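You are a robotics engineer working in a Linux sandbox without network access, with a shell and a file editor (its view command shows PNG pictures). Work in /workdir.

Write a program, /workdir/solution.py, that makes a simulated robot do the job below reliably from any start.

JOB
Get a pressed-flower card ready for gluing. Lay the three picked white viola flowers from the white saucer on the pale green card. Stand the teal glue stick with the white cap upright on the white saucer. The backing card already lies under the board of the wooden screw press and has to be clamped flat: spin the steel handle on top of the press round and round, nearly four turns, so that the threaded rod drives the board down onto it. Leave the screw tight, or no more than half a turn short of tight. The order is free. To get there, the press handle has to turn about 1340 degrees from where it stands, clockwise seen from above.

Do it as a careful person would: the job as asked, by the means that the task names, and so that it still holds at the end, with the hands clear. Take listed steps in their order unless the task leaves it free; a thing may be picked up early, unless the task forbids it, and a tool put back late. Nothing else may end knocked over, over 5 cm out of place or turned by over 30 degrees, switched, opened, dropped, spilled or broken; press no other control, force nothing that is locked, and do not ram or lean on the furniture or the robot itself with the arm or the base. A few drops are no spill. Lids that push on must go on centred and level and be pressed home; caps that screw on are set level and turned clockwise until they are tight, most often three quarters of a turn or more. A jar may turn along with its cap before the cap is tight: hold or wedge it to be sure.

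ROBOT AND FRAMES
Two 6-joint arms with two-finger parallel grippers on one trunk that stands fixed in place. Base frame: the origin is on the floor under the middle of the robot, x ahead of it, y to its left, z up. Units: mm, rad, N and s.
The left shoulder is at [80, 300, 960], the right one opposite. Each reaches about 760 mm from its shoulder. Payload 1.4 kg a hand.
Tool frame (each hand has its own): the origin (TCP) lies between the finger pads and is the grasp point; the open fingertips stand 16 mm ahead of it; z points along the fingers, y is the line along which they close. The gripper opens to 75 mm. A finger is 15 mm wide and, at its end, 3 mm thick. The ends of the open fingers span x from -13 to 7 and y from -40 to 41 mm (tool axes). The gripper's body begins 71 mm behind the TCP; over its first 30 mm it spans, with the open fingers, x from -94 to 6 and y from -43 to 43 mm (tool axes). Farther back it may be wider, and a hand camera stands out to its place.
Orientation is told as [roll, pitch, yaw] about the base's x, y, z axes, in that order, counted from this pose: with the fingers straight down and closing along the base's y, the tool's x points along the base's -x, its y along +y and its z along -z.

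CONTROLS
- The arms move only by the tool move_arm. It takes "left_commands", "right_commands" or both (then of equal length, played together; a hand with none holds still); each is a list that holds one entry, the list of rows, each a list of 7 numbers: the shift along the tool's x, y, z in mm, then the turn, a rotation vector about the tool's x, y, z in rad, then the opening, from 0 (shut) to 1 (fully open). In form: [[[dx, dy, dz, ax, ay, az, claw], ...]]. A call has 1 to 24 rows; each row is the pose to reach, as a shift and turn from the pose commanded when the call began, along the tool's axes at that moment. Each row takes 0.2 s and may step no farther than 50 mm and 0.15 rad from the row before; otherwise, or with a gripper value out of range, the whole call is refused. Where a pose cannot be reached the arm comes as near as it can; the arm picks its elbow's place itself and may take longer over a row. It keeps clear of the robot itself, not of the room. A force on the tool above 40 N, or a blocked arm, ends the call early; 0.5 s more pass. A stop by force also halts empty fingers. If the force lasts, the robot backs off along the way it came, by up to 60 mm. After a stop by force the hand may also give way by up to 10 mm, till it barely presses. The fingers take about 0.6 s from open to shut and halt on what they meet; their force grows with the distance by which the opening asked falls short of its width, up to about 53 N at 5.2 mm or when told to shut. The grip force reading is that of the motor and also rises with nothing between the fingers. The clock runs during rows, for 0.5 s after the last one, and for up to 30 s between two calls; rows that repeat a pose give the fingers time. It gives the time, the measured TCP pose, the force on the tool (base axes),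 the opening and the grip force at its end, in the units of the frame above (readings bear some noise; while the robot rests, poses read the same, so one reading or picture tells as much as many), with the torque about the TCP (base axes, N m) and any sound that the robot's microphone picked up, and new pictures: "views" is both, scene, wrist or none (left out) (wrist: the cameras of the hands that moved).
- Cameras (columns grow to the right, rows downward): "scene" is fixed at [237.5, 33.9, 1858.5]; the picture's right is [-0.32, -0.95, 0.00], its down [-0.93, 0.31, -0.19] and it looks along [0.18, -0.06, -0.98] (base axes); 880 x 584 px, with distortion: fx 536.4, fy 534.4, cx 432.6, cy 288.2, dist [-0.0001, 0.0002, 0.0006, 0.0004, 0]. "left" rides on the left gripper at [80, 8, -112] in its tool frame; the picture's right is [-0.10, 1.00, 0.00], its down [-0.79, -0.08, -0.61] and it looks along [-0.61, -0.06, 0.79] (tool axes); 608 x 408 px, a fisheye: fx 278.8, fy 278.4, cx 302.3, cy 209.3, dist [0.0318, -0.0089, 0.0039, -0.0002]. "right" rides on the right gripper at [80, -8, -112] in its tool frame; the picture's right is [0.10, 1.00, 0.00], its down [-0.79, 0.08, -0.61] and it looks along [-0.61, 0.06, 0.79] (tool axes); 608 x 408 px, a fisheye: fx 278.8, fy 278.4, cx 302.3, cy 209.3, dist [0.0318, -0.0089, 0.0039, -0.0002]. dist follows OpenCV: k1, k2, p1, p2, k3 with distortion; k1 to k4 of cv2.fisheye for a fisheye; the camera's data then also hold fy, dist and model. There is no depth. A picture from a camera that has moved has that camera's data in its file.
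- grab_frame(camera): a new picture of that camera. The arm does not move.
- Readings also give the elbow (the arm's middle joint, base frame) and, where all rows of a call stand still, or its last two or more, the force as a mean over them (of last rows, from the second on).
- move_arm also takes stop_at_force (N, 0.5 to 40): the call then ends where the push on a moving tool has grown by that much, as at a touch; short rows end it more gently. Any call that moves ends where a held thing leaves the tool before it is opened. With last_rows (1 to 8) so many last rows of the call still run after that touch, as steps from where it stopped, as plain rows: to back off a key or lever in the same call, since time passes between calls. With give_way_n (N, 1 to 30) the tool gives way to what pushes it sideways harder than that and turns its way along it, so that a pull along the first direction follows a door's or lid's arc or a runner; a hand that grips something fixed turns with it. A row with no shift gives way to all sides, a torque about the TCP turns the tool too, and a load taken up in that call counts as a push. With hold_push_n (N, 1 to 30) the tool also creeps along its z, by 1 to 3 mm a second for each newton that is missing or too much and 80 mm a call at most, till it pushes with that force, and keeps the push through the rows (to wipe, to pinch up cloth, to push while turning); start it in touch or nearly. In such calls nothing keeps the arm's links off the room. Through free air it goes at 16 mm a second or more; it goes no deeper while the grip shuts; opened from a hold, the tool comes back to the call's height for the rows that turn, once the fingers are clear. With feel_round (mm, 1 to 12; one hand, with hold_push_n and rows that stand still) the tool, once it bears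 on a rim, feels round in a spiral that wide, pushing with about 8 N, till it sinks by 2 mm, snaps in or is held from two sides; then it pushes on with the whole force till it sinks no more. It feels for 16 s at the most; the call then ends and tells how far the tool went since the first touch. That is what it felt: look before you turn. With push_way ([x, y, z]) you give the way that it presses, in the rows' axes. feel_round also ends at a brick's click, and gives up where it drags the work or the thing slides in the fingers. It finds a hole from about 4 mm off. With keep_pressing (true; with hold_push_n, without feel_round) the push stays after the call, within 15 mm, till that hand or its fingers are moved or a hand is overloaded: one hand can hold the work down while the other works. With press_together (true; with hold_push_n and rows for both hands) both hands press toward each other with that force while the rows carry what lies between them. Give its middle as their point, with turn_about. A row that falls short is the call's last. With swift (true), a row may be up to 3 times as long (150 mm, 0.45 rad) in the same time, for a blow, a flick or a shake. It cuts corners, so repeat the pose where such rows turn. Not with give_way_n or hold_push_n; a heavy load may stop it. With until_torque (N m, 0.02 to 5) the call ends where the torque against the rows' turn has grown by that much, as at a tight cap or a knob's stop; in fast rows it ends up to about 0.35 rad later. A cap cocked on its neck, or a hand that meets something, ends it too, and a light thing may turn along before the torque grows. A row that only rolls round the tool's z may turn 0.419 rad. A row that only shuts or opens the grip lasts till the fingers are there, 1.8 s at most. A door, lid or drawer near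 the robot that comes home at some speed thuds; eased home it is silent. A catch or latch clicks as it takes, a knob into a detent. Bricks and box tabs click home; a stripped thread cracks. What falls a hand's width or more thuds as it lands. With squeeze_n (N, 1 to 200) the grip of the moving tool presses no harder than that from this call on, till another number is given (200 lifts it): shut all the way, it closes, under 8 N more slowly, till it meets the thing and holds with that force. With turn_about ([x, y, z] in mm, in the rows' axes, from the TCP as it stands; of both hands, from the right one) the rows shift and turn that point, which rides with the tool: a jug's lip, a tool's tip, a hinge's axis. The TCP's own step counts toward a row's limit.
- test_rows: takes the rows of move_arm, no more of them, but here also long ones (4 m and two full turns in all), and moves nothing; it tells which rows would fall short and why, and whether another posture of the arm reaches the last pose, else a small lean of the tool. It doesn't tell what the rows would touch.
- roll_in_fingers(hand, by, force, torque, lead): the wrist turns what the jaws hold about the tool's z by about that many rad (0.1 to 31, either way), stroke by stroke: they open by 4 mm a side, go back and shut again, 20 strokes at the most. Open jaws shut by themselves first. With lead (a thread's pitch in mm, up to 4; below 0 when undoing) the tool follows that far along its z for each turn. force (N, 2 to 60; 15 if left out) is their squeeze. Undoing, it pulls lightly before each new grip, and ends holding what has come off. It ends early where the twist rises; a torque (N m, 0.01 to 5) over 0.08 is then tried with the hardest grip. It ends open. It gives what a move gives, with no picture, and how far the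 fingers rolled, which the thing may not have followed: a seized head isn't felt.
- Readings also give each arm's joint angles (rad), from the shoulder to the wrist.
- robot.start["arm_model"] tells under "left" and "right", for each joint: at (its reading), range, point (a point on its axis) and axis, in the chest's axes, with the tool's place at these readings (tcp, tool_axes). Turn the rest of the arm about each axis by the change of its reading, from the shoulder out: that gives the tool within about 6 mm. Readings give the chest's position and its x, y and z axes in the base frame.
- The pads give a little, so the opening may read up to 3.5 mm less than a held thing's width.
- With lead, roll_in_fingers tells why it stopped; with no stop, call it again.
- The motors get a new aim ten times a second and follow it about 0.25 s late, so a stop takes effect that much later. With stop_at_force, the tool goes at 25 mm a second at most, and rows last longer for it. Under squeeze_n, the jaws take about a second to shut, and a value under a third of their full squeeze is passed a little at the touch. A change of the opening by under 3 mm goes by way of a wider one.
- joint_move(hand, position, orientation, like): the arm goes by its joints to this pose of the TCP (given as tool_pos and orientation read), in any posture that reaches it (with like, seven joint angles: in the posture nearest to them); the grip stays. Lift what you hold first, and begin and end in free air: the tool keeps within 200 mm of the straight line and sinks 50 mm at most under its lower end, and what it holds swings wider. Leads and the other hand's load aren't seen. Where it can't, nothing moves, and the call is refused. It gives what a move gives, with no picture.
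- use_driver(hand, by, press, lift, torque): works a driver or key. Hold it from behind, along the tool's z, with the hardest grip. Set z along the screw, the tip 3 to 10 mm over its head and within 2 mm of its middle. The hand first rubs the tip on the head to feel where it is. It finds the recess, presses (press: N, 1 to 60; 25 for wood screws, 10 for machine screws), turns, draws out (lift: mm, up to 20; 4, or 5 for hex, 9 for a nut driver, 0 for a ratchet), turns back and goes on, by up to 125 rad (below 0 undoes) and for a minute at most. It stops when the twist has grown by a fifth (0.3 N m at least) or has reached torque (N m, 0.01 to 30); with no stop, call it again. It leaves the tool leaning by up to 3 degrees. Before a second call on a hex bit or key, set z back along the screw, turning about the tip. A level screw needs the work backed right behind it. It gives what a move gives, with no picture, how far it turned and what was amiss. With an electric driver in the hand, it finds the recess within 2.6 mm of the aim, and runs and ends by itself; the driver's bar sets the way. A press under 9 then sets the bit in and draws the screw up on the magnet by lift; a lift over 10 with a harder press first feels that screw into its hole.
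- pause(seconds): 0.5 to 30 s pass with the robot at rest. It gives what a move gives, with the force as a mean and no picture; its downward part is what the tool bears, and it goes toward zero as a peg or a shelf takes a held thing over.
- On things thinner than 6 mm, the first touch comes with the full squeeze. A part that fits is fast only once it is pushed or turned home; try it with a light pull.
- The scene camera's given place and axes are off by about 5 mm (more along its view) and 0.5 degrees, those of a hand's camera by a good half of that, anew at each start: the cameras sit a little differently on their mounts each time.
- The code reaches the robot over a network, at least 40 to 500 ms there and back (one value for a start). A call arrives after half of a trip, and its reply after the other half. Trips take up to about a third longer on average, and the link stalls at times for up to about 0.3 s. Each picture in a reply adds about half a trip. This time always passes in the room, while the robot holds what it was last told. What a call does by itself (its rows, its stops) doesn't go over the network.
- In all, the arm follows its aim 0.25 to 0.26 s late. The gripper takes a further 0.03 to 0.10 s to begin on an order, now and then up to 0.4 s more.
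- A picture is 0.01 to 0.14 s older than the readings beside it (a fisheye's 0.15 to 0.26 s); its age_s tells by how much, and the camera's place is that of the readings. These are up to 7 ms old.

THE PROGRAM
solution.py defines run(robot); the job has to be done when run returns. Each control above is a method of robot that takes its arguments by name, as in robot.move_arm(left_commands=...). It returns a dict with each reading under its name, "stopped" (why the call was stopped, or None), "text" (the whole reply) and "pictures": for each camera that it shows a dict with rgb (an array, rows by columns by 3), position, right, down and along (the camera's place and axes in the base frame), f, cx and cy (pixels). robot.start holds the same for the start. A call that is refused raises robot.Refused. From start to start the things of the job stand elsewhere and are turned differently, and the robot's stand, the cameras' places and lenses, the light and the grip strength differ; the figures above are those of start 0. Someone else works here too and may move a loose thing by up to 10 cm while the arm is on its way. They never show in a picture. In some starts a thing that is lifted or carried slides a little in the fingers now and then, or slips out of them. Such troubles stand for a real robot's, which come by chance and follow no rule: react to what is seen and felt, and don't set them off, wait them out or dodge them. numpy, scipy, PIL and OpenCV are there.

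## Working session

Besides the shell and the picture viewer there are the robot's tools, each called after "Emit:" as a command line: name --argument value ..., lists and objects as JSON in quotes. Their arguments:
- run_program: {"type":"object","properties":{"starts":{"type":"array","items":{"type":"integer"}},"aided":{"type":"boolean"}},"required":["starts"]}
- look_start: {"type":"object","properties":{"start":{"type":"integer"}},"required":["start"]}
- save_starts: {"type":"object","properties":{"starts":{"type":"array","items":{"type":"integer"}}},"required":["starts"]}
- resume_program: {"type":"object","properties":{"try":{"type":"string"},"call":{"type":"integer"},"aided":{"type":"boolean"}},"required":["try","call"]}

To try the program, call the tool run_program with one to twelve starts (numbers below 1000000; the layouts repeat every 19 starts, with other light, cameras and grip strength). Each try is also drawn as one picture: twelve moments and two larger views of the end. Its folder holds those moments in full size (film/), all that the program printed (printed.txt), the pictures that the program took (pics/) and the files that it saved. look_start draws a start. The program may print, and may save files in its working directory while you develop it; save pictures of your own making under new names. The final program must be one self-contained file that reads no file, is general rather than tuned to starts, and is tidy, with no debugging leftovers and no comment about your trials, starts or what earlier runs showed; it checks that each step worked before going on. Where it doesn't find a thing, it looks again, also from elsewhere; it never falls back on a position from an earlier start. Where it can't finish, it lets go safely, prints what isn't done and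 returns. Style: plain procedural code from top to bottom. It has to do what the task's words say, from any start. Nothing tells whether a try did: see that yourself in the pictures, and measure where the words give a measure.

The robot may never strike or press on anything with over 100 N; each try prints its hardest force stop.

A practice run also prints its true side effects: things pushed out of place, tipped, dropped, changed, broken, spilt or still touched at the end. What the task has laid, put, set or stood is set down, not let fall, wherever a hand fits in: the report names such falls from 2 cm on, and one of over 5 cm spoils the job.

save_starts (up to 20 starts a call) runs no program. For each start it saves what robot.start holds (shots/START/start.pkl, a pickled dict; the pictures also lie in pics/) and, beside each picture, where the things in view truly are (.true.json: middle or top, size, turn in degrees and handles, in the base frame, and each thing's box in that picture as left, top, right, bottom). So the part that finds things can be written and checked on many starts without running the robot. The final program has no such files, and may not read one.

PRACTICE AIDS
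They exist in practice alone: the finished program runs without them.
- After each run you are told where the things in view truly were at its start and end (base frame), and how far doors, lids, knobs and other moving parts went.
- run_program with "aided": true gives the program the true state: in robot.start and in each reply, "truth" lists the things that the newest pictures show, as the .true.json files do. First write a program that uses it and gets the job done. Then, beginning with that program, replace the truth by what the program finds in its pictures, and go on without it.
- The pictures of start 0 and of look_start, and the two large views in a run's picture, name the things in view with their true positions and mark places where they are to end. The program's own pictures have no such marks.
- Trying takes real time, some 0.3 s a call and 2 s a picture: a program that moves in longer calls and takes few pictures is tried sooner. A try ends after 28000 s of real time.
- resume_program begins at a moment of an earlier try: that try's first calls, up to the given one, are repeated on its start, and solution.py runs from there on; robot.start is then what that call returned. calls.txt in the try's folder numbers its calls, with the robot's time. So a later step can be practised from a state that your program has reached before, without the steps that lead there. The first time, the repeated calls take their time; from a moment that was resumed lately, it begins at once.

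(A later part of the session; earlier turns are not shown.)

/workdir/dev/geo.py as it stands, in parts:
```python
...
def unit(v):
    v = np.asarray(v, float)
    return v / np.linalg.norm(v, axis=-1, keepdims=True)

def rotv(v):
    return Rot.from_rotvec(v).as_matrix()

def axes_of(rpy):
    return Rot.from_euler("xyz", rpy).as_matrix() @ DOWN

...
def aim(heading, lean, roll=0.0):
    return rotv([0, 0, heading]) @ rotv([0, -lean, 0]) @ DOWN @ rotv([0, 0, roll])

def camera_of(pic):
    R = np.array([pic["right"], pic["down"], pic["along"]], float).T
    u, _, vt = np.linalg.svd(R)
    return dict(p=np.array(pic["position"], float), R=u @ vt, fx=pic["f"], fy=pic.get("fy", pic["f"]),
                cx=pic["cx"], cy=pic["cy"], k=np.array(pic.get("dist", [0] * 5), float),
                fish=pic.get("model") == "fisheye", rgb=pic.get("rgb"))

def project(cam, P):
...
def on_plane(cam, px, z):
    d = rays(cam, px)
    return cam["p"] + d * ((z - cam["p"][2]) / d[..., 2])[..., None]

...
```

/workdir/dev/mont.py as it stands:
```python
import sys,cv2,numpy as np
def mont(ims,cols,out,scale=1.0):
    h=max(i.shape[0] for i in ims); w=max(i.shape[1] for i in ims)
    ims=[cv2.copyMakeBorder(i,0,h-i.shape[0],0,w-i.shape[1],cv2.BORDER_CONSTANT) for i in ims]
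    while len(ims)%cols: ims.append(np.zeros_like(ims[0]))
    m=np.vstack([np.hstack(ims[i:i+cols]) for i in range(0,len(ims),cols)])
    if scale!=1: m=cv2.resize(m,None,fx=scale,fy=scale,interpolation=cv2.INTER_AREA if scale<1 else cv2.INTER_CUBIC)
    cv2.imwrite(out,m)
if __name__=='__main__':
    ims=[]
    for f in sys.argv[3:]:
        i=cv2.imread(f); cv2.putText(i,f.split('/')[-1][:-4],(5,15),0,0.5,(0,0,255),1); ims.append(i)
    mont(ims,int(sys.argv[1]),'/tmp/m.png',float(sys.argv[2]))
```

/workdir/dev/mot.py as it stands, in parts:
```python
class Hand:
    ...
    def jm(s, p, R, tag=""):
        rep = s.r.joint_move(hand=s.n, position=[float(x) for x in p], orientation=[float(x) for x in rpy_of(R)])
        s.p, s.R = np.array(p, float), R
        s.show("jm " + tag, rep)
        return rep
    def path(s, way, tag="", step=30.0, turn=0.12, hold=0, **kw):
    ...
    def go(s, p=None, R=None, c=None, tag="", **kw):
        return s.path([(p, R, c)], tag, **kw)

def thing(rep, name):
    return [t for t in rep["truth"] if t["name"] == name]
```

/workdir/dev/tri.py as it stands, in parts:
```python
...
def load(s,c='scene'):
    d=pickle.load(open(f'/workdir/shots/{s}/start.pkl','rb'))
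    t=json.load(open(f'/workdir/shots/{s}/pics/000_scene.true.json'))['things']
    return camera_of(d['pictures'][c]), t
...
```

View /tmp/m.png

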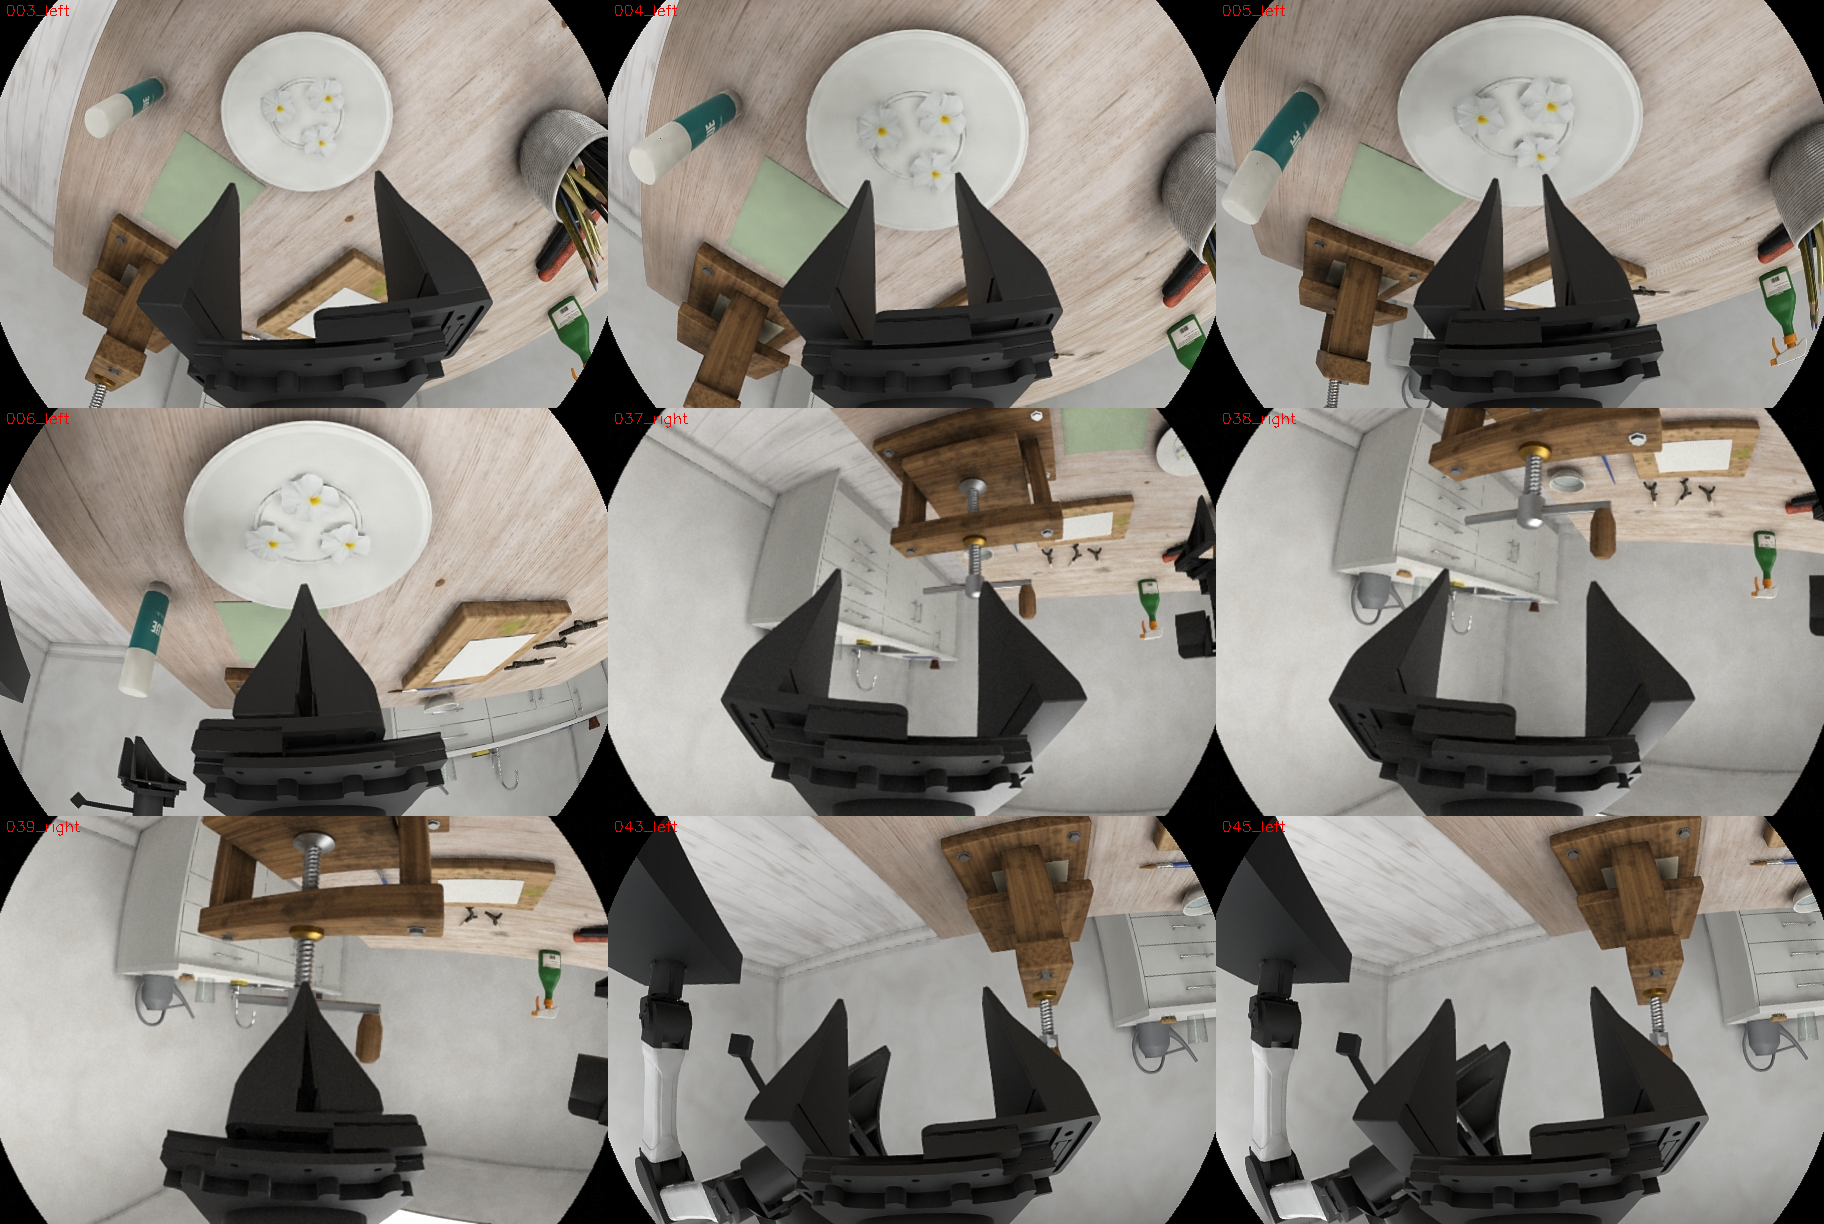

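```bash
cd /workdir/dev && cat > util.py <<'E'
import json, pickle, glob, os
from geo import *
from mont import mont
np.set_printoptions(suppress=True, linewidth=200, precision=2)
def loadpic(path):
    d=json.load(open(path[:-4]+'.json')); d['rgb']=cv2.imread(path)[:,:,::-1].copy()
    return camera_of(d)
def loadshot(s,c='scene'):
    d=pickle.load(open(f'/workdir/shots/{s}/start.pkl','rb'))
    t=json.load(open(f'/workdir/shots/{s}/pics/000_scene.true.json'))['things']
    return camera_of(d['pictures'][c]), t
def T(t,name): return [x for x in t if x['name']==name]
def bgr(c): return c['rgb'][:,:,::-1].copy()
def dots(im,px,col=(0,0,255),k=1,r=1):
    for p in np.reshape(px,(-1,2)):
        if np.all(np.abs(p)<5000): cv2.circle(im,(int(round(((p[0]+.5)*k-.5)*16)),int(round(((p[1]+.5)*k-.5)*16))),int(r*16),col,-1,cv2.LINE_AA,4)
E
cat > t1.py <<'E'
from util import *
from scipy.optimize import least_squares
from scipy import ndimage as ni
def moved(cam,x):
    c=dict(cam); c['p']=cam['p']+x[:3]; c['R']=rotv(x[3:6])@cam['R']; return c
def yellow(cam):
    f=cv2.GaussianBlur(cam['rgb'].astype(np.float32),(0,0),1.0)
    y=(np.minimum(f[...,0],f[...,1])-f[...,2])/(f.max(2)+20)*(f[...,1]>0.75*f[...,0])
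    lab,n=ni.label(y>0.4); out=[]
    for i in range(1,n+1):
        m=lab==i
        if m.sum()>4: out.append(ni.center_of_mass(y*m)[::-1])
    return np.array(out)
def fit(cam,t):
    F=np.array([x['centre'] for x in T(t,'picked viola flower')])+[0,0,1]
    S=np.array(T(t,'saucer')[0]['centre'])+[0,0,9.0]
    Y=yellow(cam); pf=project(cam,F)
    best=None
    for y in Y:
        for p in pf:
            d=np.linalg.norm(pf[:,None]+(y-p)-Y[None],axis=2)
            if best is None or d.min(1).sum()<best[0]: best=(d.min(1).sum(),d.argmin(1))
    Y=Y[best[1]]
    x=least_squares(lambda x:np.r_[(project(moved(cam,x),F)-Y).ravel(),x[:3]/10,x[3:]/0.05],np.zeros(6)).x
    a=np.linspace(0,2*np.pi,90,endpoint=False); ring=S+74.5*np.c_[np.cos(a),np.sin(a),0*a]
    g=cv2.GaussianBlur(cam['rgb'][...,2].astype(np.float32),(0,0),0.7)
    for w in (10,4,2):
        c=moved(cam,x); p=project(c,ring); n=unit(project(c,S+(ring-S)*1.01)-p); tg=unit(np.roll(p,-1,0)-np.roll(p,1,0)); n2=np.c_[tg[:,1],-tg[:,0]]; n=n2*np.sign((n*n2).sum(1))[:,None]
        s=np.arange(-w-1,w+1.01,0.25); q=p[:,None]+n[:,None]*s[None,:,None]
        v=ni.map_coordinates(g,[q[...,1],q[...,0]],order=1,mode='nearest'); d=v[:,:-8]-v[:,8:]
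        k=d.argmax(1); e=p+n*s[4:-4][k][:,None]; ok=(d.max(1)>12)&(v[np.arange(90),k+8]>45)
        def res(x):
            c=moved(cam,x); return np.r_[((project(c,ring)-e)*n).sum(1)[ok]*2,(project(c,F)-Y).ravel()*0.5,x[:3]/20,x[3:]/0.1]
        r=least_squares(res,x,loss='soft_l1'); x=r.x
    return x,r,moved(cam,x),Y,e[ok]
if __name__=='__main__':
    _,t=loadshot(0)
    for f in sorted(glob.glob('/workdir/runs/002_start0/pics/00*_left.png')):
        cam=loadpic(f); x,r,c,Y,e=fit(cam,t)
        tcp=cam['p']-  cam['R']@np.array([[-0.10,1,0],[-0.79,-0.08,-0.61],[-0.61,-0.06,0.79]])@np.array([80,8,-112])
        print(f[-12:],'dp',x[:3],'rot',np.degrees(x[3:]),'tcp err',x[:3]+(rotv(x[3:])-np.eye(3))@(tcp-cam['p']),'rms',np.std(r.fun[:len(e)])/2,len(e))
        print('   ',(on_plane(c,Y,770)-np.array([x['centre'] for x in T(t,'picked viola flower')]))[:,:2].ravel())
    for s in (1,2,3,4,6,7,9,10,11,12,14,15,16,17):
        cam,t=loadshot(s,'left')
        try: x,r,c,Y,e=fit(cam,t)
        except Exception as ex: print(s,ex); continue
        tcp=cam['p']-  cam['R']@np.array([[-0.10,1,0],[-0.79,-0.08,-0.61],[-0.61,-0.06,0.79]])@np.array([80,8,-112])
        print(s,'dp',x[:3],'rot',np.degrees(x[3:]),'tcp err',x[:3]+(rotv(x[3:])-np.eye(3))@(tcp-cam['p']),'rms',round(np.std(r.fun[:len(e)])/2,2),len(e))
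E
python3 t1.py
```

```text
000_left.png dp [-2.23 -3.21 -1.56] rot [-1.1  -1.3   1.53] tcp err [ 0.5  -3.14  0.45] rms 0.20111244515701815 83
    [2.84 1.73 2.58 2.29 3.41 2.49]
003_left.png dp [-5.13  2.54 -5.54] rot [-2.19 -1.58  1.89] tcp err [-1.77  0.95 -2.97] rms 0.2285000480323006 90
    [2.45 1.66 2.34 2.45 2.84 2.6 ]
004_left.png dp [-4.14  0.76 -3.28] rot [-2.26 -1.22  2.16] tcp err [-1.45 -0.49 -1.16] rms 0.29574768654424316 82
    [2.31 1.55 2.17 2.57 2.75 2.79]
005_left.png dp [-1.02 -0.33 -3.05] rot [-2.32  0.27  1.47] tcp err [-1.18 -0.63 -3.25] rms 0.25568755760431905 84
    [2.39 1.44 2.47 2.32 2.84 2.8 ]
006_left.png dp [-6.69 -2.96 -5.54] rot [-1.91 -0.52  2.15] tcp err [-3.06 -2.33 -2.17] rms 0.30910168400390176 87
    [2.38 1.08 2.48 2.22 3.1  2.79]
008_left.png dp [-3.8   4.72 -3.26] rot [-2.99 -1.82  1.11] tcp err [-0.98  0.34 -2.86] rms 0.22273851064522848 90
    [2.41 1.69 2.49 2.54 3.03 3.16]
1 dp [-69.69 -13.38 -20.89] rot [-55.05   4.46 -21.89] tcp err [-103.3  -125.62   40.79] rms 1.42 18
2 dp [-9.77 -2.82 -2.85] rot [ 0.14 -3.4   0.4 ] tcp err [-3.23 -1.98  2.1 ] rms 0.22 88
3 dp [ 1.53 -1.34  3.16] rot [ 1.34  1.85 -1.04] tcp err [-2.25 -0.14  0.44] rms 0.2 90
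4 dp [-6.16 -8.81 -6.17] rot [ 0.74 -4.35  0.97] tcp err [ 2.3  -5.99  0.02] rms 0.26 85
6 dp [ 13.62 -12.54  11.45] rot [3.18 6.72 0.34] tcp err [-0.05 -5.62  2.67] rms 0.17 90
7 dp [-173.16 -105.31  153.67] rot [16.58 16.99 -7.92] tcp err [-208.95  -78.24  136.79] rms 1.18 44
9 dp [-91.62  21.1  -23.5 ] rot [ -6.23 -25.36   0.62] tcp err [-51.85  12.47  23.28] rms 0.93 45
10 dp [-134.33   10.98   39.14] rot [-50.21  -5.88  -8.74] tcp err [-134.    -79.41   98.03] rms 1.13 31
11 dp [-108.95   -2.61  -17.04] rot [  3.36 -29.07  -1.7 ] tcp err [-65.    -0.62  35.74] rms 1.29 45
12 dp [-2.17 -4.49  6.51] rot [0.23 0.08 2.47] tcp err [-2.1  -0.56  6.38] rms 0.19 90
14 dp [-6.42 -5.99 -2.75] rot [ 1.12 -1.24  0.37] tcp err [-3.99 -3.3  -1.09] rms 0.2 74
15 dp [-3.16 -6.48 -2.23] rot [ 1.03 -1.76  1.22] tcp err [ 0.37 -2.74  0.18] rms 0.2 84
16 dp [-31.03  -7.42   5.34] rot [ 1.36 -7.62 -0.43] tcp err [-17.02  -5.57  16.87] rms 0.3 44
17 dp [-14.45  89.2   16.12] rot [-80.82  20.74 -17.07] tcp err [-68.1  -37.47 116.19] rms 1.48 17
```

```bash
cd /workdir/dev && python3 - <<'E'
from util import *
d='/workdir/runs/002_start0/pics/'
a=cv2.imread(d+'039_right.png')[0:260,180:460]; b=cv2.imread(d+'038_right.png')[0:170,200:460]; c=cv2.imread(d+'006_left.png')[310:408,60:200]; e=cv2.imread(d+'045_left.png')[190:370,100:320]
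r=lambda x,k:cv2.resize(x,None,fx=k,fy=k,interpolation=cv2.INTER_CUBIC)
g=lambda x:(255*(x/255.)**0.5).astype(np.uint8)
mont([r(a,3),r(b,3),g(r(c,6)),g(r(e,3.5))],2,'/tmp/m.png')
E
```

```text
(no output)
```

View /tmp/m.png

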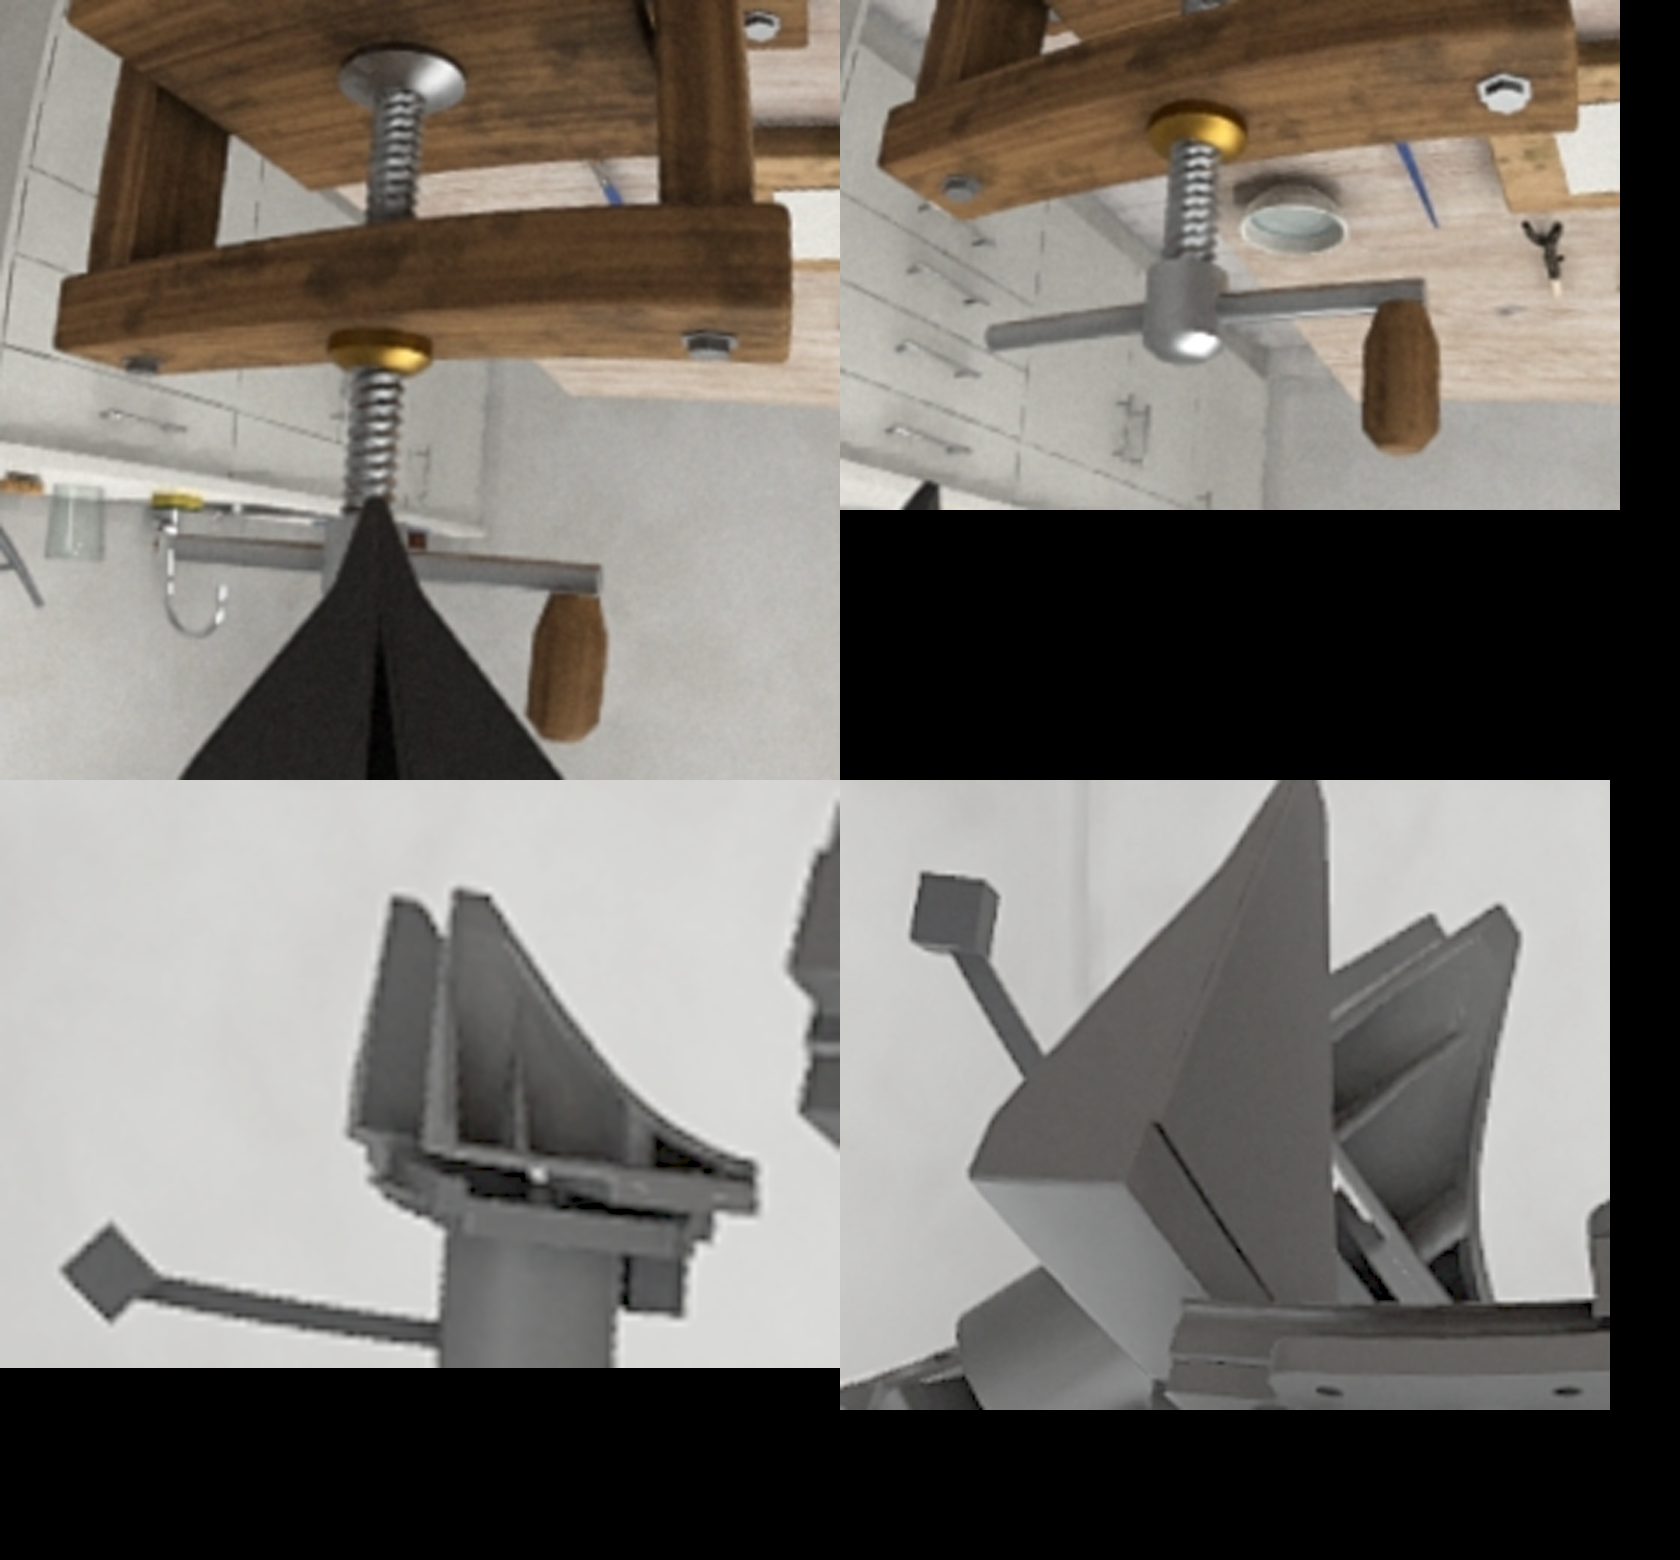

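```bash
cd /workdir/dev && cat > t2.py <<'E'
from util import *
from scipy.optimize import least_squares
from t1 import moved
d='/workdir/runs/002_start0/pics/'
c39,c38=loadpic(d+'039_right.png'),loadpic(d+'038_right.png')
A=lambda x,y:(180+(x+.5)/3-.5,(y+.5)/3-.5)
B=lambda x,y:(200+(x-840+.5)/3-.5,(y+.5)/3-.5)
SA=lambda x,y:(480+(x+.5)*260/880-.5,210+(y+.5)*200/680-.5)
SB=lambda x,y:(490+(x-880+.5)*280/880-.5,230+(y+.5)*240/680-.5)
s9,t9=loadshot(9); s7,t7=loadshot(7); _,t0=loadshot(0)
pv=lambda t:np.array(T(t,'press handle')[0]['pivot'])*[1,1,0]
a=np.array([-1,1,0])/2**.5; b=np.array([-1,-1,0])/2**.5; z=np.array([0,0,1.])
names=['bolt','zbolt','bar','bar2','zknob','zhub','zbrass','beamL','beamW','zbeam','baseL','baseW','zbase','bb','bw','zbb']
v0=np.array([100,955,75,75,1060,1028,955,120,26,950,138,90,780,119,68,785.])
def pts(v):
    d=dict(zip(names,v))
    P=lambda x,y,h:a*x+b*y+z*h
    return dict(boltL=P(d['bolt'],0,d['zbolt']),boltR=P(-d['bolt'],0,d['zbolt']),free=P(-d['bar'],0,1010),kend=P(d['bar2'],0,1010),knob=P(68,0,d['zknob']),hub=P(0,0,d['zhub']),brass=P(0,0,d['zbrass']),
      Ln=P(d['beamL'],d['beamW'],d['zbeam']),Lf=P(d['beamL'],-d['beamW'],d['zbeam']),Rn=P(-d['beamL'],d['beamW'],d['zbeam']),Rf=P(-d['beamL'],-d['beamW'],d['zbeam']),
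      bLn=P(d['baseL'],d['baseW'],d['zbase']),bLf=P(d['baseL'],-d['baseW'],d['zbase']),bRn=P(-d['baseL'],d['baseW'],d['zbase']),b1=P(d['bb'],d['bw'],d['zbb']),b2=P(-d['bb'],d['bw'],d['zbb']),b3=P(d['bb'],-d['bw'],d['zbb']))
obs=[(c39,t0,A,dict(boltL=(712,353),boltR=(140,369),free=(168,546),kend=(600,580),knob=(563,738),brass=(378,366),Lf=(790,360),Rn=(56,345),b3=(762,28))),
(c38,t0,B,dict(boltL=(1504,97),boltR=(960,191),free=(988,338),kend=(1424,293),knob=(1400,445),hub=(1186,350),brass=(1196,140),Lf=(1577,130),Rn=(880,163),Rf=(965,217))),
(s9,t9,SA,dict(hub=(541,118),boltL=(205,217),boltR=(767,236),Ln=(137,292),Lf=(145,158),Rf=(817,178),Rn=(833,310),free=(755,143),kend=(312,135),knob=(355,65),bLn=(65,603),bLf=(67,200),bRn=(755,610),b1=(116,540),b2=(707,560),b3=(112,238))),
(s7,t7,SB,dict(hub=(1441,213),boltL=(1132,154),boltR=(1635,374),Ln=(1043,190),Lf=(1105,82),Rf=(1714,342),Rn=(1665,453),free=(1640,308),kend=(1232,140),knob=(1280,108),bLn=(908,370),bLf=(1087,57),bRn=(1503,630),b1=(972,344),b2=(1483,578)))]
def res(x):
    P=pts(x[:len(v0)]); r=[]
    for i,(c,t,f,o) in enumerate(obs):
        e=x[len(v0)+6*i:][:6]; cc=moved(c,e)
        for k,p in o.items(): r+=list(project(cc,P[k]+pv(t))-f(*p))
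        r+=list(e[:3]/(8))+list(e[3:]/(0.06 if i<2 else 0.01))
    return np.array(r)
r=least_squares(res,np.r_[v0,np.zeros(24)],loss='soft_l1')
print(dict(zip(names,r.x.round(1).tolist()))); print(r.x[len(v0):].reshape(4,6)*[1,1,1,57,57,57]); print(np.std(r.fun))
# fingertip places in tool axes
for f,px in (('003_left',[(233,184),(379,171)]),('006_left',[(304,176)])):
    c=loadpic(d+f+'.png'); c['p']=np.array([80,8,-112.]); Rm=np.array([[-0.10,1,0],[-0.79,-0.08,-0.61],[-0.61,-0.06,0.79]]).T; u,_,vt=np.linalg.svd(Rm); c['R']=u@vt
    print(on_plane(c,np.array(px,float),16))
import pickle
for s in range(3):
    D=pickle.load(open(f'/workdir/shots/{s}/start.pkl','rb'))
    for h in ('left','right'):
        c=camera_of(D['pictures'][h]); R=axes_of(D[h+'_orientation']); print(h,R.T@(c['p']-D[h+'_tool_pos']),(R.T@c['R']).T.round(3).tolist())
E
python3 t2.py
```

```text
{'bolt': 101.4, 'zbolt': 943.4, 'bar': 77.2, 'bar2': 74.0, 'zknob': 1055.7, 'zhub': 1023.8, 'zbrass': 947.3, 'beamL': 123.6, 'beamW': 26.4, 'zbeam': 937.6, 'baseL': 137.7, 'baseW': 88.7, 'zbase': 780.6, 'bb': 119.1, 'bw': 67.9, 'zbb': 785.9}
[[-0.09  6.02  3.93  0.68 -0.98 -2.32]
 [-3.72  5.2   4.56  0.24 -0.96 -2.46]
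 [ 0.16  2.57 -0.87  0.16 -0.52 -0.19]
 [-0.73 -3.48  6.65 -0.09  0.47 -0.44]]
0.6940746566651397
[[  3.11 -38.11  16.  ]
 [  3.49  41.94  16.  ]]
[[ 3.92  1.39 16.  ]]
left [  79.9     7.17 -112.47] [[-0.094, 0.996, -0.001], [-0.788, -0.075, -0.612], [-0.609, -0.057, 0.791]]
right [  79.84   -7.58 -111.98] [[0.1, 0.995, -0.002], [-0.787, 0.077, -0.612], [-0.609, 0.063, 0.79]]
left [  79.78    8.05 -112.03] [[-0.098, 0.995, -0.001], [-0.788, -0.078, -0.611], [-0.608, -0.059, 0.792]]
right [  80.45   -7.76 -111.92] [[0.095, 0.995, -0.002], [-0.788, 0.074, -0.611], [-0.608, 0.06, 0.792]]
left [  80.28    7.72 -112.12] [[-0.096, 0.995, 0.001], [-0.788, -0.075, -0.611], [-0.608, -0.059, 0.792]]
right [  79.8   -8.2 -112.3] [[0.098, 0.995, 0.0], [-0.788, 0.078, -0.611], [-0.608, 0.06, 0.791]]
```

```bash
cd /workdir/dev && cat > e2.py <<'E'

def run(robot):
    np.set_printoptions(suppress=True, linewidth=200)
    L, Rr = Hand(robot, "left"), Hand(robot, "right")
    F = [np.array(t["centre"]) for t in thing(robot.start, "picked viola flower")]
    S = np.array(thing(robot.start, "saucer")[0]["centre"])
    C = np.array(thing(robot.start, "green mount board")[0]["top"])
    P = np.array(thing(robot.start, "press handle")[0]["pivot"])
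    L.jm([397, 280, 930], aim(0, 0))
    f = F[2]
    h = np.arctan2(*(f - S)[1::-1]); lean = 0.3
    R = aim(h, lean)
    tip = R @ [1, 0, 16]
    L.go([f[0], f[1], 800] - tip, R, 0.58, views="wrist", hold=1)
    L.go([f[0], f[1], 772] - tip, step=10)
    for i in range(8):
        L.go(L.p + [0, 0, -2], tag="down")
    L.go(views="wrist")
    L.go(c=0.0, squeeze_n=4, views="wrist", hold=3)
    rep = L.go(L.p + [0, 0, 35], step=10, views="both")
    print(thing(rep, "picked viola flower"))
    rep = L.go([C[0], C[1], 790] - tip, aim(0.3, lean), step=20, views="both")
    print(thing(rep, "picked viola flower"))
    L.go([C[0], C[1], 768] - tip, step=10)
    for i in range(6):
        L.go(L.p + [0, 0, -2], tag="down")
    L.go(c=0.55, hold=2)
    rep = L.go(L.p + [0, 0, 60], step=15, views="both")
    print(thing(rep, "picked viola flower"))
    L.go([380, 220, 920], aim(0, 0))
    # handle
    u = np.arctan2(P[1] + 300, P[0] - 60)
    def pose(phi, r, z, dh=0.0, lean=1.05):
        a = u + np.pi - np.radians(phi)
        R = aim(u + dh, lean)
        return np.array([P[0] + r * np.cos(a), P[1] + r * np.sin(a), z]) - R @ [1, 0, 16], R
    Rr.jm([397, -300, 960], aim(0, 0))
    Rr.go([440, -230, 1030], aim(u, 1.0), 0.0)
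    Rr.go(*pose(20, 110, 1000), views="wrist")
    Rr.go(*pose(30, 58, 1000), step=15)
    for phi in range(40, 150, 15):
        rep = Rr.go(*pose(phi, 58, 1000 - max(0, phi - 60) / 36), step=8, views="wrist")
        print(phi, [t["now"] for t in thing(rep, "press handle")], rep["right_joint angles"])
    Rr.path([(*pose(110, 80, 1005), None), (*pose(40, 120, 1020), None)], views="both")
E
cat geo.py mot.py e2.py > ../solution.py
```

```text
(no output)
```

Emit:
run_program --starts '[0]' --aided true

```text
start 0: the program ran to its end; ended at 59 s after 38 calls; force stops 0; side effects: none; picture: runs/003_start0/film.png
truly, at the start (base frame, mm): picked viola flower middle [336.0, 202.0, 769.0], turned 135.0 degrees; green mount board top [450.0, 47.0, 761.0], turned -47.0 degrees; picked viola flower middle [343.0, 159.0, 769.0], turned 135.0 degrees; picked viola flower middle [378.0, 194.0, 769.0], turned 135.0 degrees; glue stick middle [311.0, 42.0, 802.0], turned 135.0 degrees; saucer middle [354.0, 184.0, 770.0], turned 135.0 degrees; press handle middle [613.0, -103.0, 981.0], turned to 1080.0 degrees (shut 0.0, open 2520.0); pencil with a grey lead middle [383.0, 424.0, 833.0], turned -87.0 degrees; pencil with a brown lead middle [369.0, 425.0, 834.0], turned -121.0 degrees; eight-b graphite pencil middle [351.0, 434.0, 842.0], turned -95.0 degrees; pencil with a green lead middle [416.0, 440.0, 838.0], turned 18.0 degrees; charcoal pencil middle [344.0, 440.0, 847.0], turned 57.0 degrees; pencil with a violet lead middle [425.0, 456.0, 842.0], turned -23.0 degrees; pencil with a slate grey lead middle [345.0, 453.0, 844.0], turned -122.0 degrees; pencil with a yellow lead middle [361.0, 447.0, 821.0], turned -99.0 degrees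; four-b graphite pencil middle [337.0, 453.0, 844.0], turned -159.0 degrees
truly, at the end (base frame, mm): picked viola flower middle [338.0, 200.0, 769.0], turned 133.0 degrees; green mount board top [449.0, 49.0, 761.0], turned -47.0 degrees; picked viola flower middle [344.0, 157.0, 769.0], turned 134.0 degrees; picked viola flower middle [452.0, 51.0, 764.0], turned 121.0 degrees; glue stick middle [311.0, 42.0, 802.0], turned 135.0 degrees; saucer middle [355.0, 181.0, 770.0], turned 133.0 degrees; press handle middle [629.0, -101.0, 979.0], turned to 1156.1 degrees (shut 0.0, open 2520.0); glue stick cap middle [311.0, 42.0, 841.0], turned 135.0 degrees; pencil with a grey lead middle [383.0, 424.0, 833.0], turned -87.0 degrees; pencil with a brown lead middle [369.0, 425.0, 834.0], turned -121.0 degrees; eight-b graphite pencil middle [351.0, 434.0, 842.0], turned -95.0 degrees; charcoal pencil middle [344.0, 440.0, 847.0], turned 57.0 degrees; pencil with a green lead middle [416.0, 440.0, 838.0], turned 18.0 degrees; mount board card middle [449.0, 49.0, 761.0], turned -44.0 degrees; press platen middle [622.0, -113.0, 829.0], slid to 32.1 (shut 0.0, open 70.0); four-b graphite pencil middle [337.0, 453.0, 844.0], turned -159.0 degrees
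truly, parts that move: press handle turns from 0 (shut) to 2520 (open) degrees: 1080 at the start, 1080 to 1156.1 on the way, 1156.1 at the end; press platen slides from 0 (shut) to 70 (open) mm: 30 at the start, 30 to 32.1 on the way, 32.1 at the end
'tilt': 0, 'foot_top_z': [766.0, 772.0]}, {'name': 'picked viola flower', 'centre': [344.0, 157.0, 769.0], 'size': [31.0, 29.0, 6.0], 'yaw': 134.0, 'tilt': 0, 'foot_top_z': [766.0, 772.0]}, {'name': 'picked viola flower', 'centre': [452.0, 51.0, 764.0], 'size': [31.0, 29.0, 6.0], 'yaw': 121.0, 'tilt': 0, 'foot_top_z': [761.0, 768.0]}]
mv  t 37.2 cmd [380. 220. 920.] err [ 0.9 -0.7 -5.2] rot [ 0.6 -0.2  0.3] F [4.5, -2.4, 0.0] w 41.2 0.0 stop None
jm  t 38.4 cmd [ 397. -300.  960.] err [-1.2  0.3 -4.8] rot [0.2 0.8 0.2] F [-1.9, -0.3, -2.3] w 75.1 0.1 stop None
mv  t 41.0 cmd [ 440. -230. 1030.] err [ 0.6 -1.9 -0.1] rot [ 0.1  0.2 -0.6] F [2.9, -0.3, 2.5] w 0.0 40.5 stop None
mv  t 42.9 cmd [ 499.3 -114.2 1008.8] err [-5.7 -4.2 -3.1] rot [-0.5  0.5  0.4] F [-4.0, -2.5, -0.6] w 0.0 40.2 stop None
mv  t 44.7 cmd [ 552.5 -105.6 1008.8] err [-1.7  0.5  0.9] rot [ 0.1 -0.5  0. ] F [-6.5, -2.0, -1.6] w 0.0 40.7 stop None
mv  t 45.9 cmd [ 555.4  -95.9 1008.8] err [-0.3 -2.9  1.9] rot [-0.1 -0.4  0.3] F [-2.8, -1.9, -0.6] w 0.0 41.2 stop None
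40 [1080.0] [0.405, 0.304, 0.0, 1.686, 0.098, 1.642, 0.037]
mv  t 47.4 cmd [ 562.7  -82.6 1008.8] err [-0.4 -2.7  2.6] rot [ 0.1 -0.5  0.1] F [-4.5, -3.7, -3.1] w 0.0 40.8 stop None
55 [1080.0] [0.428, 0.349, 0.0, 1.623, 0.115, 1.663, 0.051]
mv  t 48.7 cmd [ 573.3  -71.8 1008.6] err [-1.4 -4.2  2.5] rot [-0.3  0.1 -0.1] F [-8.1, -3.4, -1.6] w 0.0 40.9 stop None
70 [1089.1] [0.44, 0.403, 0.0, 1.541, 0.155, 1.677, 0.056]
mv  t 50.1 cmd [ 586.3  -64.  1008.1] err [-1.3 -4.   2.9] rot [-0.3 -0.  -0.3] F [-7.6, -4.4, -1.7] w 0.0 40.7 stop None
85 [1104.2] [0.443, 0.463, 0.0, 1.457, 0.176, 1.682, 0.058]
mv  t 51.6 cmd [ 600.8  -59.8 1007.7] err [-1.8 -2.9  3.6] rot [-0.3 -0.2 -0.3] F [-8.5, -3.8, -1.3] w 0.0 40.9 stop None
100 [1118.8] [0.442, 0.524, 0.0, 1.363, 0.208, 1.684, 0.058]
mv  t 53.0 cmd [ 616.   -59.6 1007.3] err [-3.1 -1.5  4.7] rot [-0.2 -0.3 -0.7] F [-5.1, -2.7, -1.2] w 0.0 40.4 stop None
115 [1131.2] [0.435, 0.576, 0.0, 1.283, 0.232, 1.681, 0.058]
mv  t 54.4 cmd [ 630.7  -63.3 1006.9] err [-4.   0.6  4.9] rot [ 0.2 -0.2 -0.4] F [-8.9, -2.6, -1.8] w 0.0 40.8 stop None
130 [1144.5] [0.417, 0.63, 0.0, 1.199, 0.26, 1.66, 0.052]
mv  t 55.8 cmd [ 643.9  -70.7 1006.5] err [-5.4  3.9  5.3] rot [0.3 0.2 0.1] F [-7.7, -2.4, -1.5] w 0.0 41.1 stop None
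145 [1156.0] [0.396, 0.677, 0.0, 1.119, 0.298, 1.632, 0.042]
mv  t 58.3 cmd [ 497.7  -73.1 1028.8] err [ 0.3 -3.  -1.6] rot [-0.3  0.4  0.1] F [4.9, 2.3, 0.9] w 0.0 40.9 stop None
```

```bash
cd /workdir/runs/003_start0; sed -n 1,29p printed.txt | grep -v '^\[' | cut -c1-200; ls pics/*.png | tr '\n' ' '; cd pics; python3 /workdir/dev/mont.py 3 0.8 $(ls *_left.png | sed -n 2,7p) $(ls *_right.png | sed -n '4p;8p;10p')
```

```text
jm  t 1.1 cmd [397. 280. 930.] err [-1.1  1.7 -5.7] rot [-0.1  0.8 -0.2] F [1.9, 0.8, -2.9] w 75.1 0.0 stop None
mv  t 3.2 cmd [374.5 192.5 815.6] err [1.2 0.2 3.8] rot [-0.7 -0.4 -0.3] F [0.5, 0.9, 1.2] w 44.1 0.1 stop None
mv  t 4.8 cmd [374.5 192.5 787.6] err [0.4 0.5 3.2] rot [-0.5 -0.2  0. ] F [0.1, -0.6, 1.9] w 44.1 0.0 stop None
mv down t 5.9 cmd [374.5 192.5 785.6] err [0.8 0.3 2.1] rot [-0.4 -0.1  0.1] F [-1.0, 0.8, 1.8] w 44.1 0.0 stop None
mv down t 7.0 cmd [374.5 192.5 783.6] err [ 0.6 -0.5  3.5] rot [-0.5 -0.2  0. ] F [-0.7, -0.2, 1.3] w 44.1 0.0 stop None
mv down t 8.1 cmd [374.5 192.5 781.6] err [ 1.1 -0.8  3.7] rot [-0.5 -0.3 -0. ] F [-0.6, 1.2, 4.1] w 44.1 0.1 stop None
mv down t 9.2 cmd [374.5 192.5 779.6] err [ 0.7 -0.6  3.9] rot [-0.4 -0.   0.1] F [-1.5, 1.0, 2.0] w 44.1 0.0 stop None
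mv down t 10.3 cmd [374.5 192.5 777.6] err [0.8 0.3 5.4] rot [-0.4 -0.   0.1] F [-1.9, 0.1, 5.2] w 44.1 0.3 stop None
mv down t 11.5 cmd [374.5 192.5 775.6] err [ 0.6 -0.8  7.4] rot [-0.4 -0.   0.1] F [-1.0, 1.4, 5.4] w 44.1 0.1 stop None
mv down t 12.5 cmd [374.5 192.5 773.6] err [ 0.6 -0.8  9.3] rot [-0.4 -0.   0.1] F [-1.6, 0.2, 7.0] w 44.1 0.1 stop None
mv down t 13.6 cmd [374.5 192.5 771.6] err [ 0.6 -0.8 11.2] rot [-0.4 -0.   0.1] F [-2.4, 0.8, 8.4] w 44.1 0.7 stop None
mv  t 14.7 cmd [374.5 192.5 771.6] err [ 0.7 -0.8 11.2] rot [-0.4 -0.1  0.1] F [-2.1, 0.9, 7.9] w 44.1 0.0 stop None
mv  t 17.9 cmd [374.5 192.5 771.6] err [-0.   2.3 10.5] rot [ 0.9 -0.1 -0.1] F [-3.5, 1.7, 7.4] w 29.3 5.0 stop None
mv  t 19.8 cmd [374.5 192.5 806.6] err [-3.   3.  -5.1] rot [0.9 0.6 0.1] F [-0.1, 1.5, -3.5] w 29.3 5.4 stop None
mv  t 22.8 cmd [446.5  45.5 805.6] err [1.5 1.9 3.3] rot [-0.5 -0.5  0.1] F [-5.6, 3.8, 0.4] w 29.3 4.6 stop None
mv  t 24.6 cmd [446.5  45.5 783.6] err [ 3.2 -0.1  6.7] rot [-0.6 -0.6  0.2] F [-0.4, -0.1, 2.3] w 29.3 4.9 stop None
mv down t 25.8 cmd [446.5  45.5 781.6] err [ 2.9 -0.1  7.1] rot [-0.6 -0.6  0.2] F [-1.2, 0.9, 2.1] w 29.3 4.8 stop None
mv down t 26.8 cmd [446.5  45.5 779.6] err [ 3.  -0.4  7. ] rot [-0.6 -0.6  0.2] F [0.1, 0.1, 1.0] w 29.3 4.2 stop None
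mv down t 28.0 cmd [446.5  45.5 777.6] err [ 3.  -0.4  6.5] rot [-0.6 -0.6  0.2] F [-0.4, 0.8, 1.7] w 29.3 5.2 stop None
mv down t 29.1 cmd [446.5  45.5 775.6] err [ 3.  -0.4  7.6] rot [-0.7 -0.6  0.1] F [0.7, -0.2, 1.8] w 29.3 5.2 stop None
mv down t 30.2 cmd [446.5  45.5 773.6] err [1.7 0.1 6.2] rot [-0.4 -0.3  0.2] F [-1.2, 3.0, 1.7] w 29.3 4.9 stop None
mv down t 31.3 cmd [446.5  45.5 771.6] err [1.7 0.1 8. ] rot [-0.4 -0.3  0.2] F [-0.3, 1.2, 2.3] w 29.3 5.0 stop None
mv  t 32.9 cmd [446.5  45.5 771.6] err [ 2.5 -1.1  8.3] rot [-0.5 -0.5  0. ] F [-2.3, 3.2, 1.4] w 41.2 0.2 stop None
mv  t 34.6 cmd [446.5  45.5 831.6] err [-3.2  3.  -8.7] rot [0.4 0.7 0.1] F [1.4, -0.5, -3.2] w 41.2 0.1 stop None
mv  t 37.2 cmd [380. 220. 920.] err [ 0.9 -0.7 -5.2] rot [ 0.6 -0.2  0.3] F [4.5, -2.4, 0.0] w 41.2 0.0 stop None
jm  t 38.4 cmd [ 397. -300.  960.] err [-1.2  0.3 -4.8] rot [0.2 0.8 0.2] F [-1.9, -0.3, -2.3] w 75.1 0.1 stop None
pics/000_left.png pics/000_right.png pics/000_scene.png pics/002_left.png pics/014_left.png pics/015_left.png pics/017_left.png pics/017_scene.png pics/018_left.png pics/018_scene.png pics/028_left.png pics/028_scene.png pics/033_right.png pics/035_right.png pics/036_right.png pics/038_right.png pics/039_right.png pics/040_right.png pics/041_right.png pics/043_right.png pics/044_right.png pics/045_right.png pics/045_scene.png 
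```

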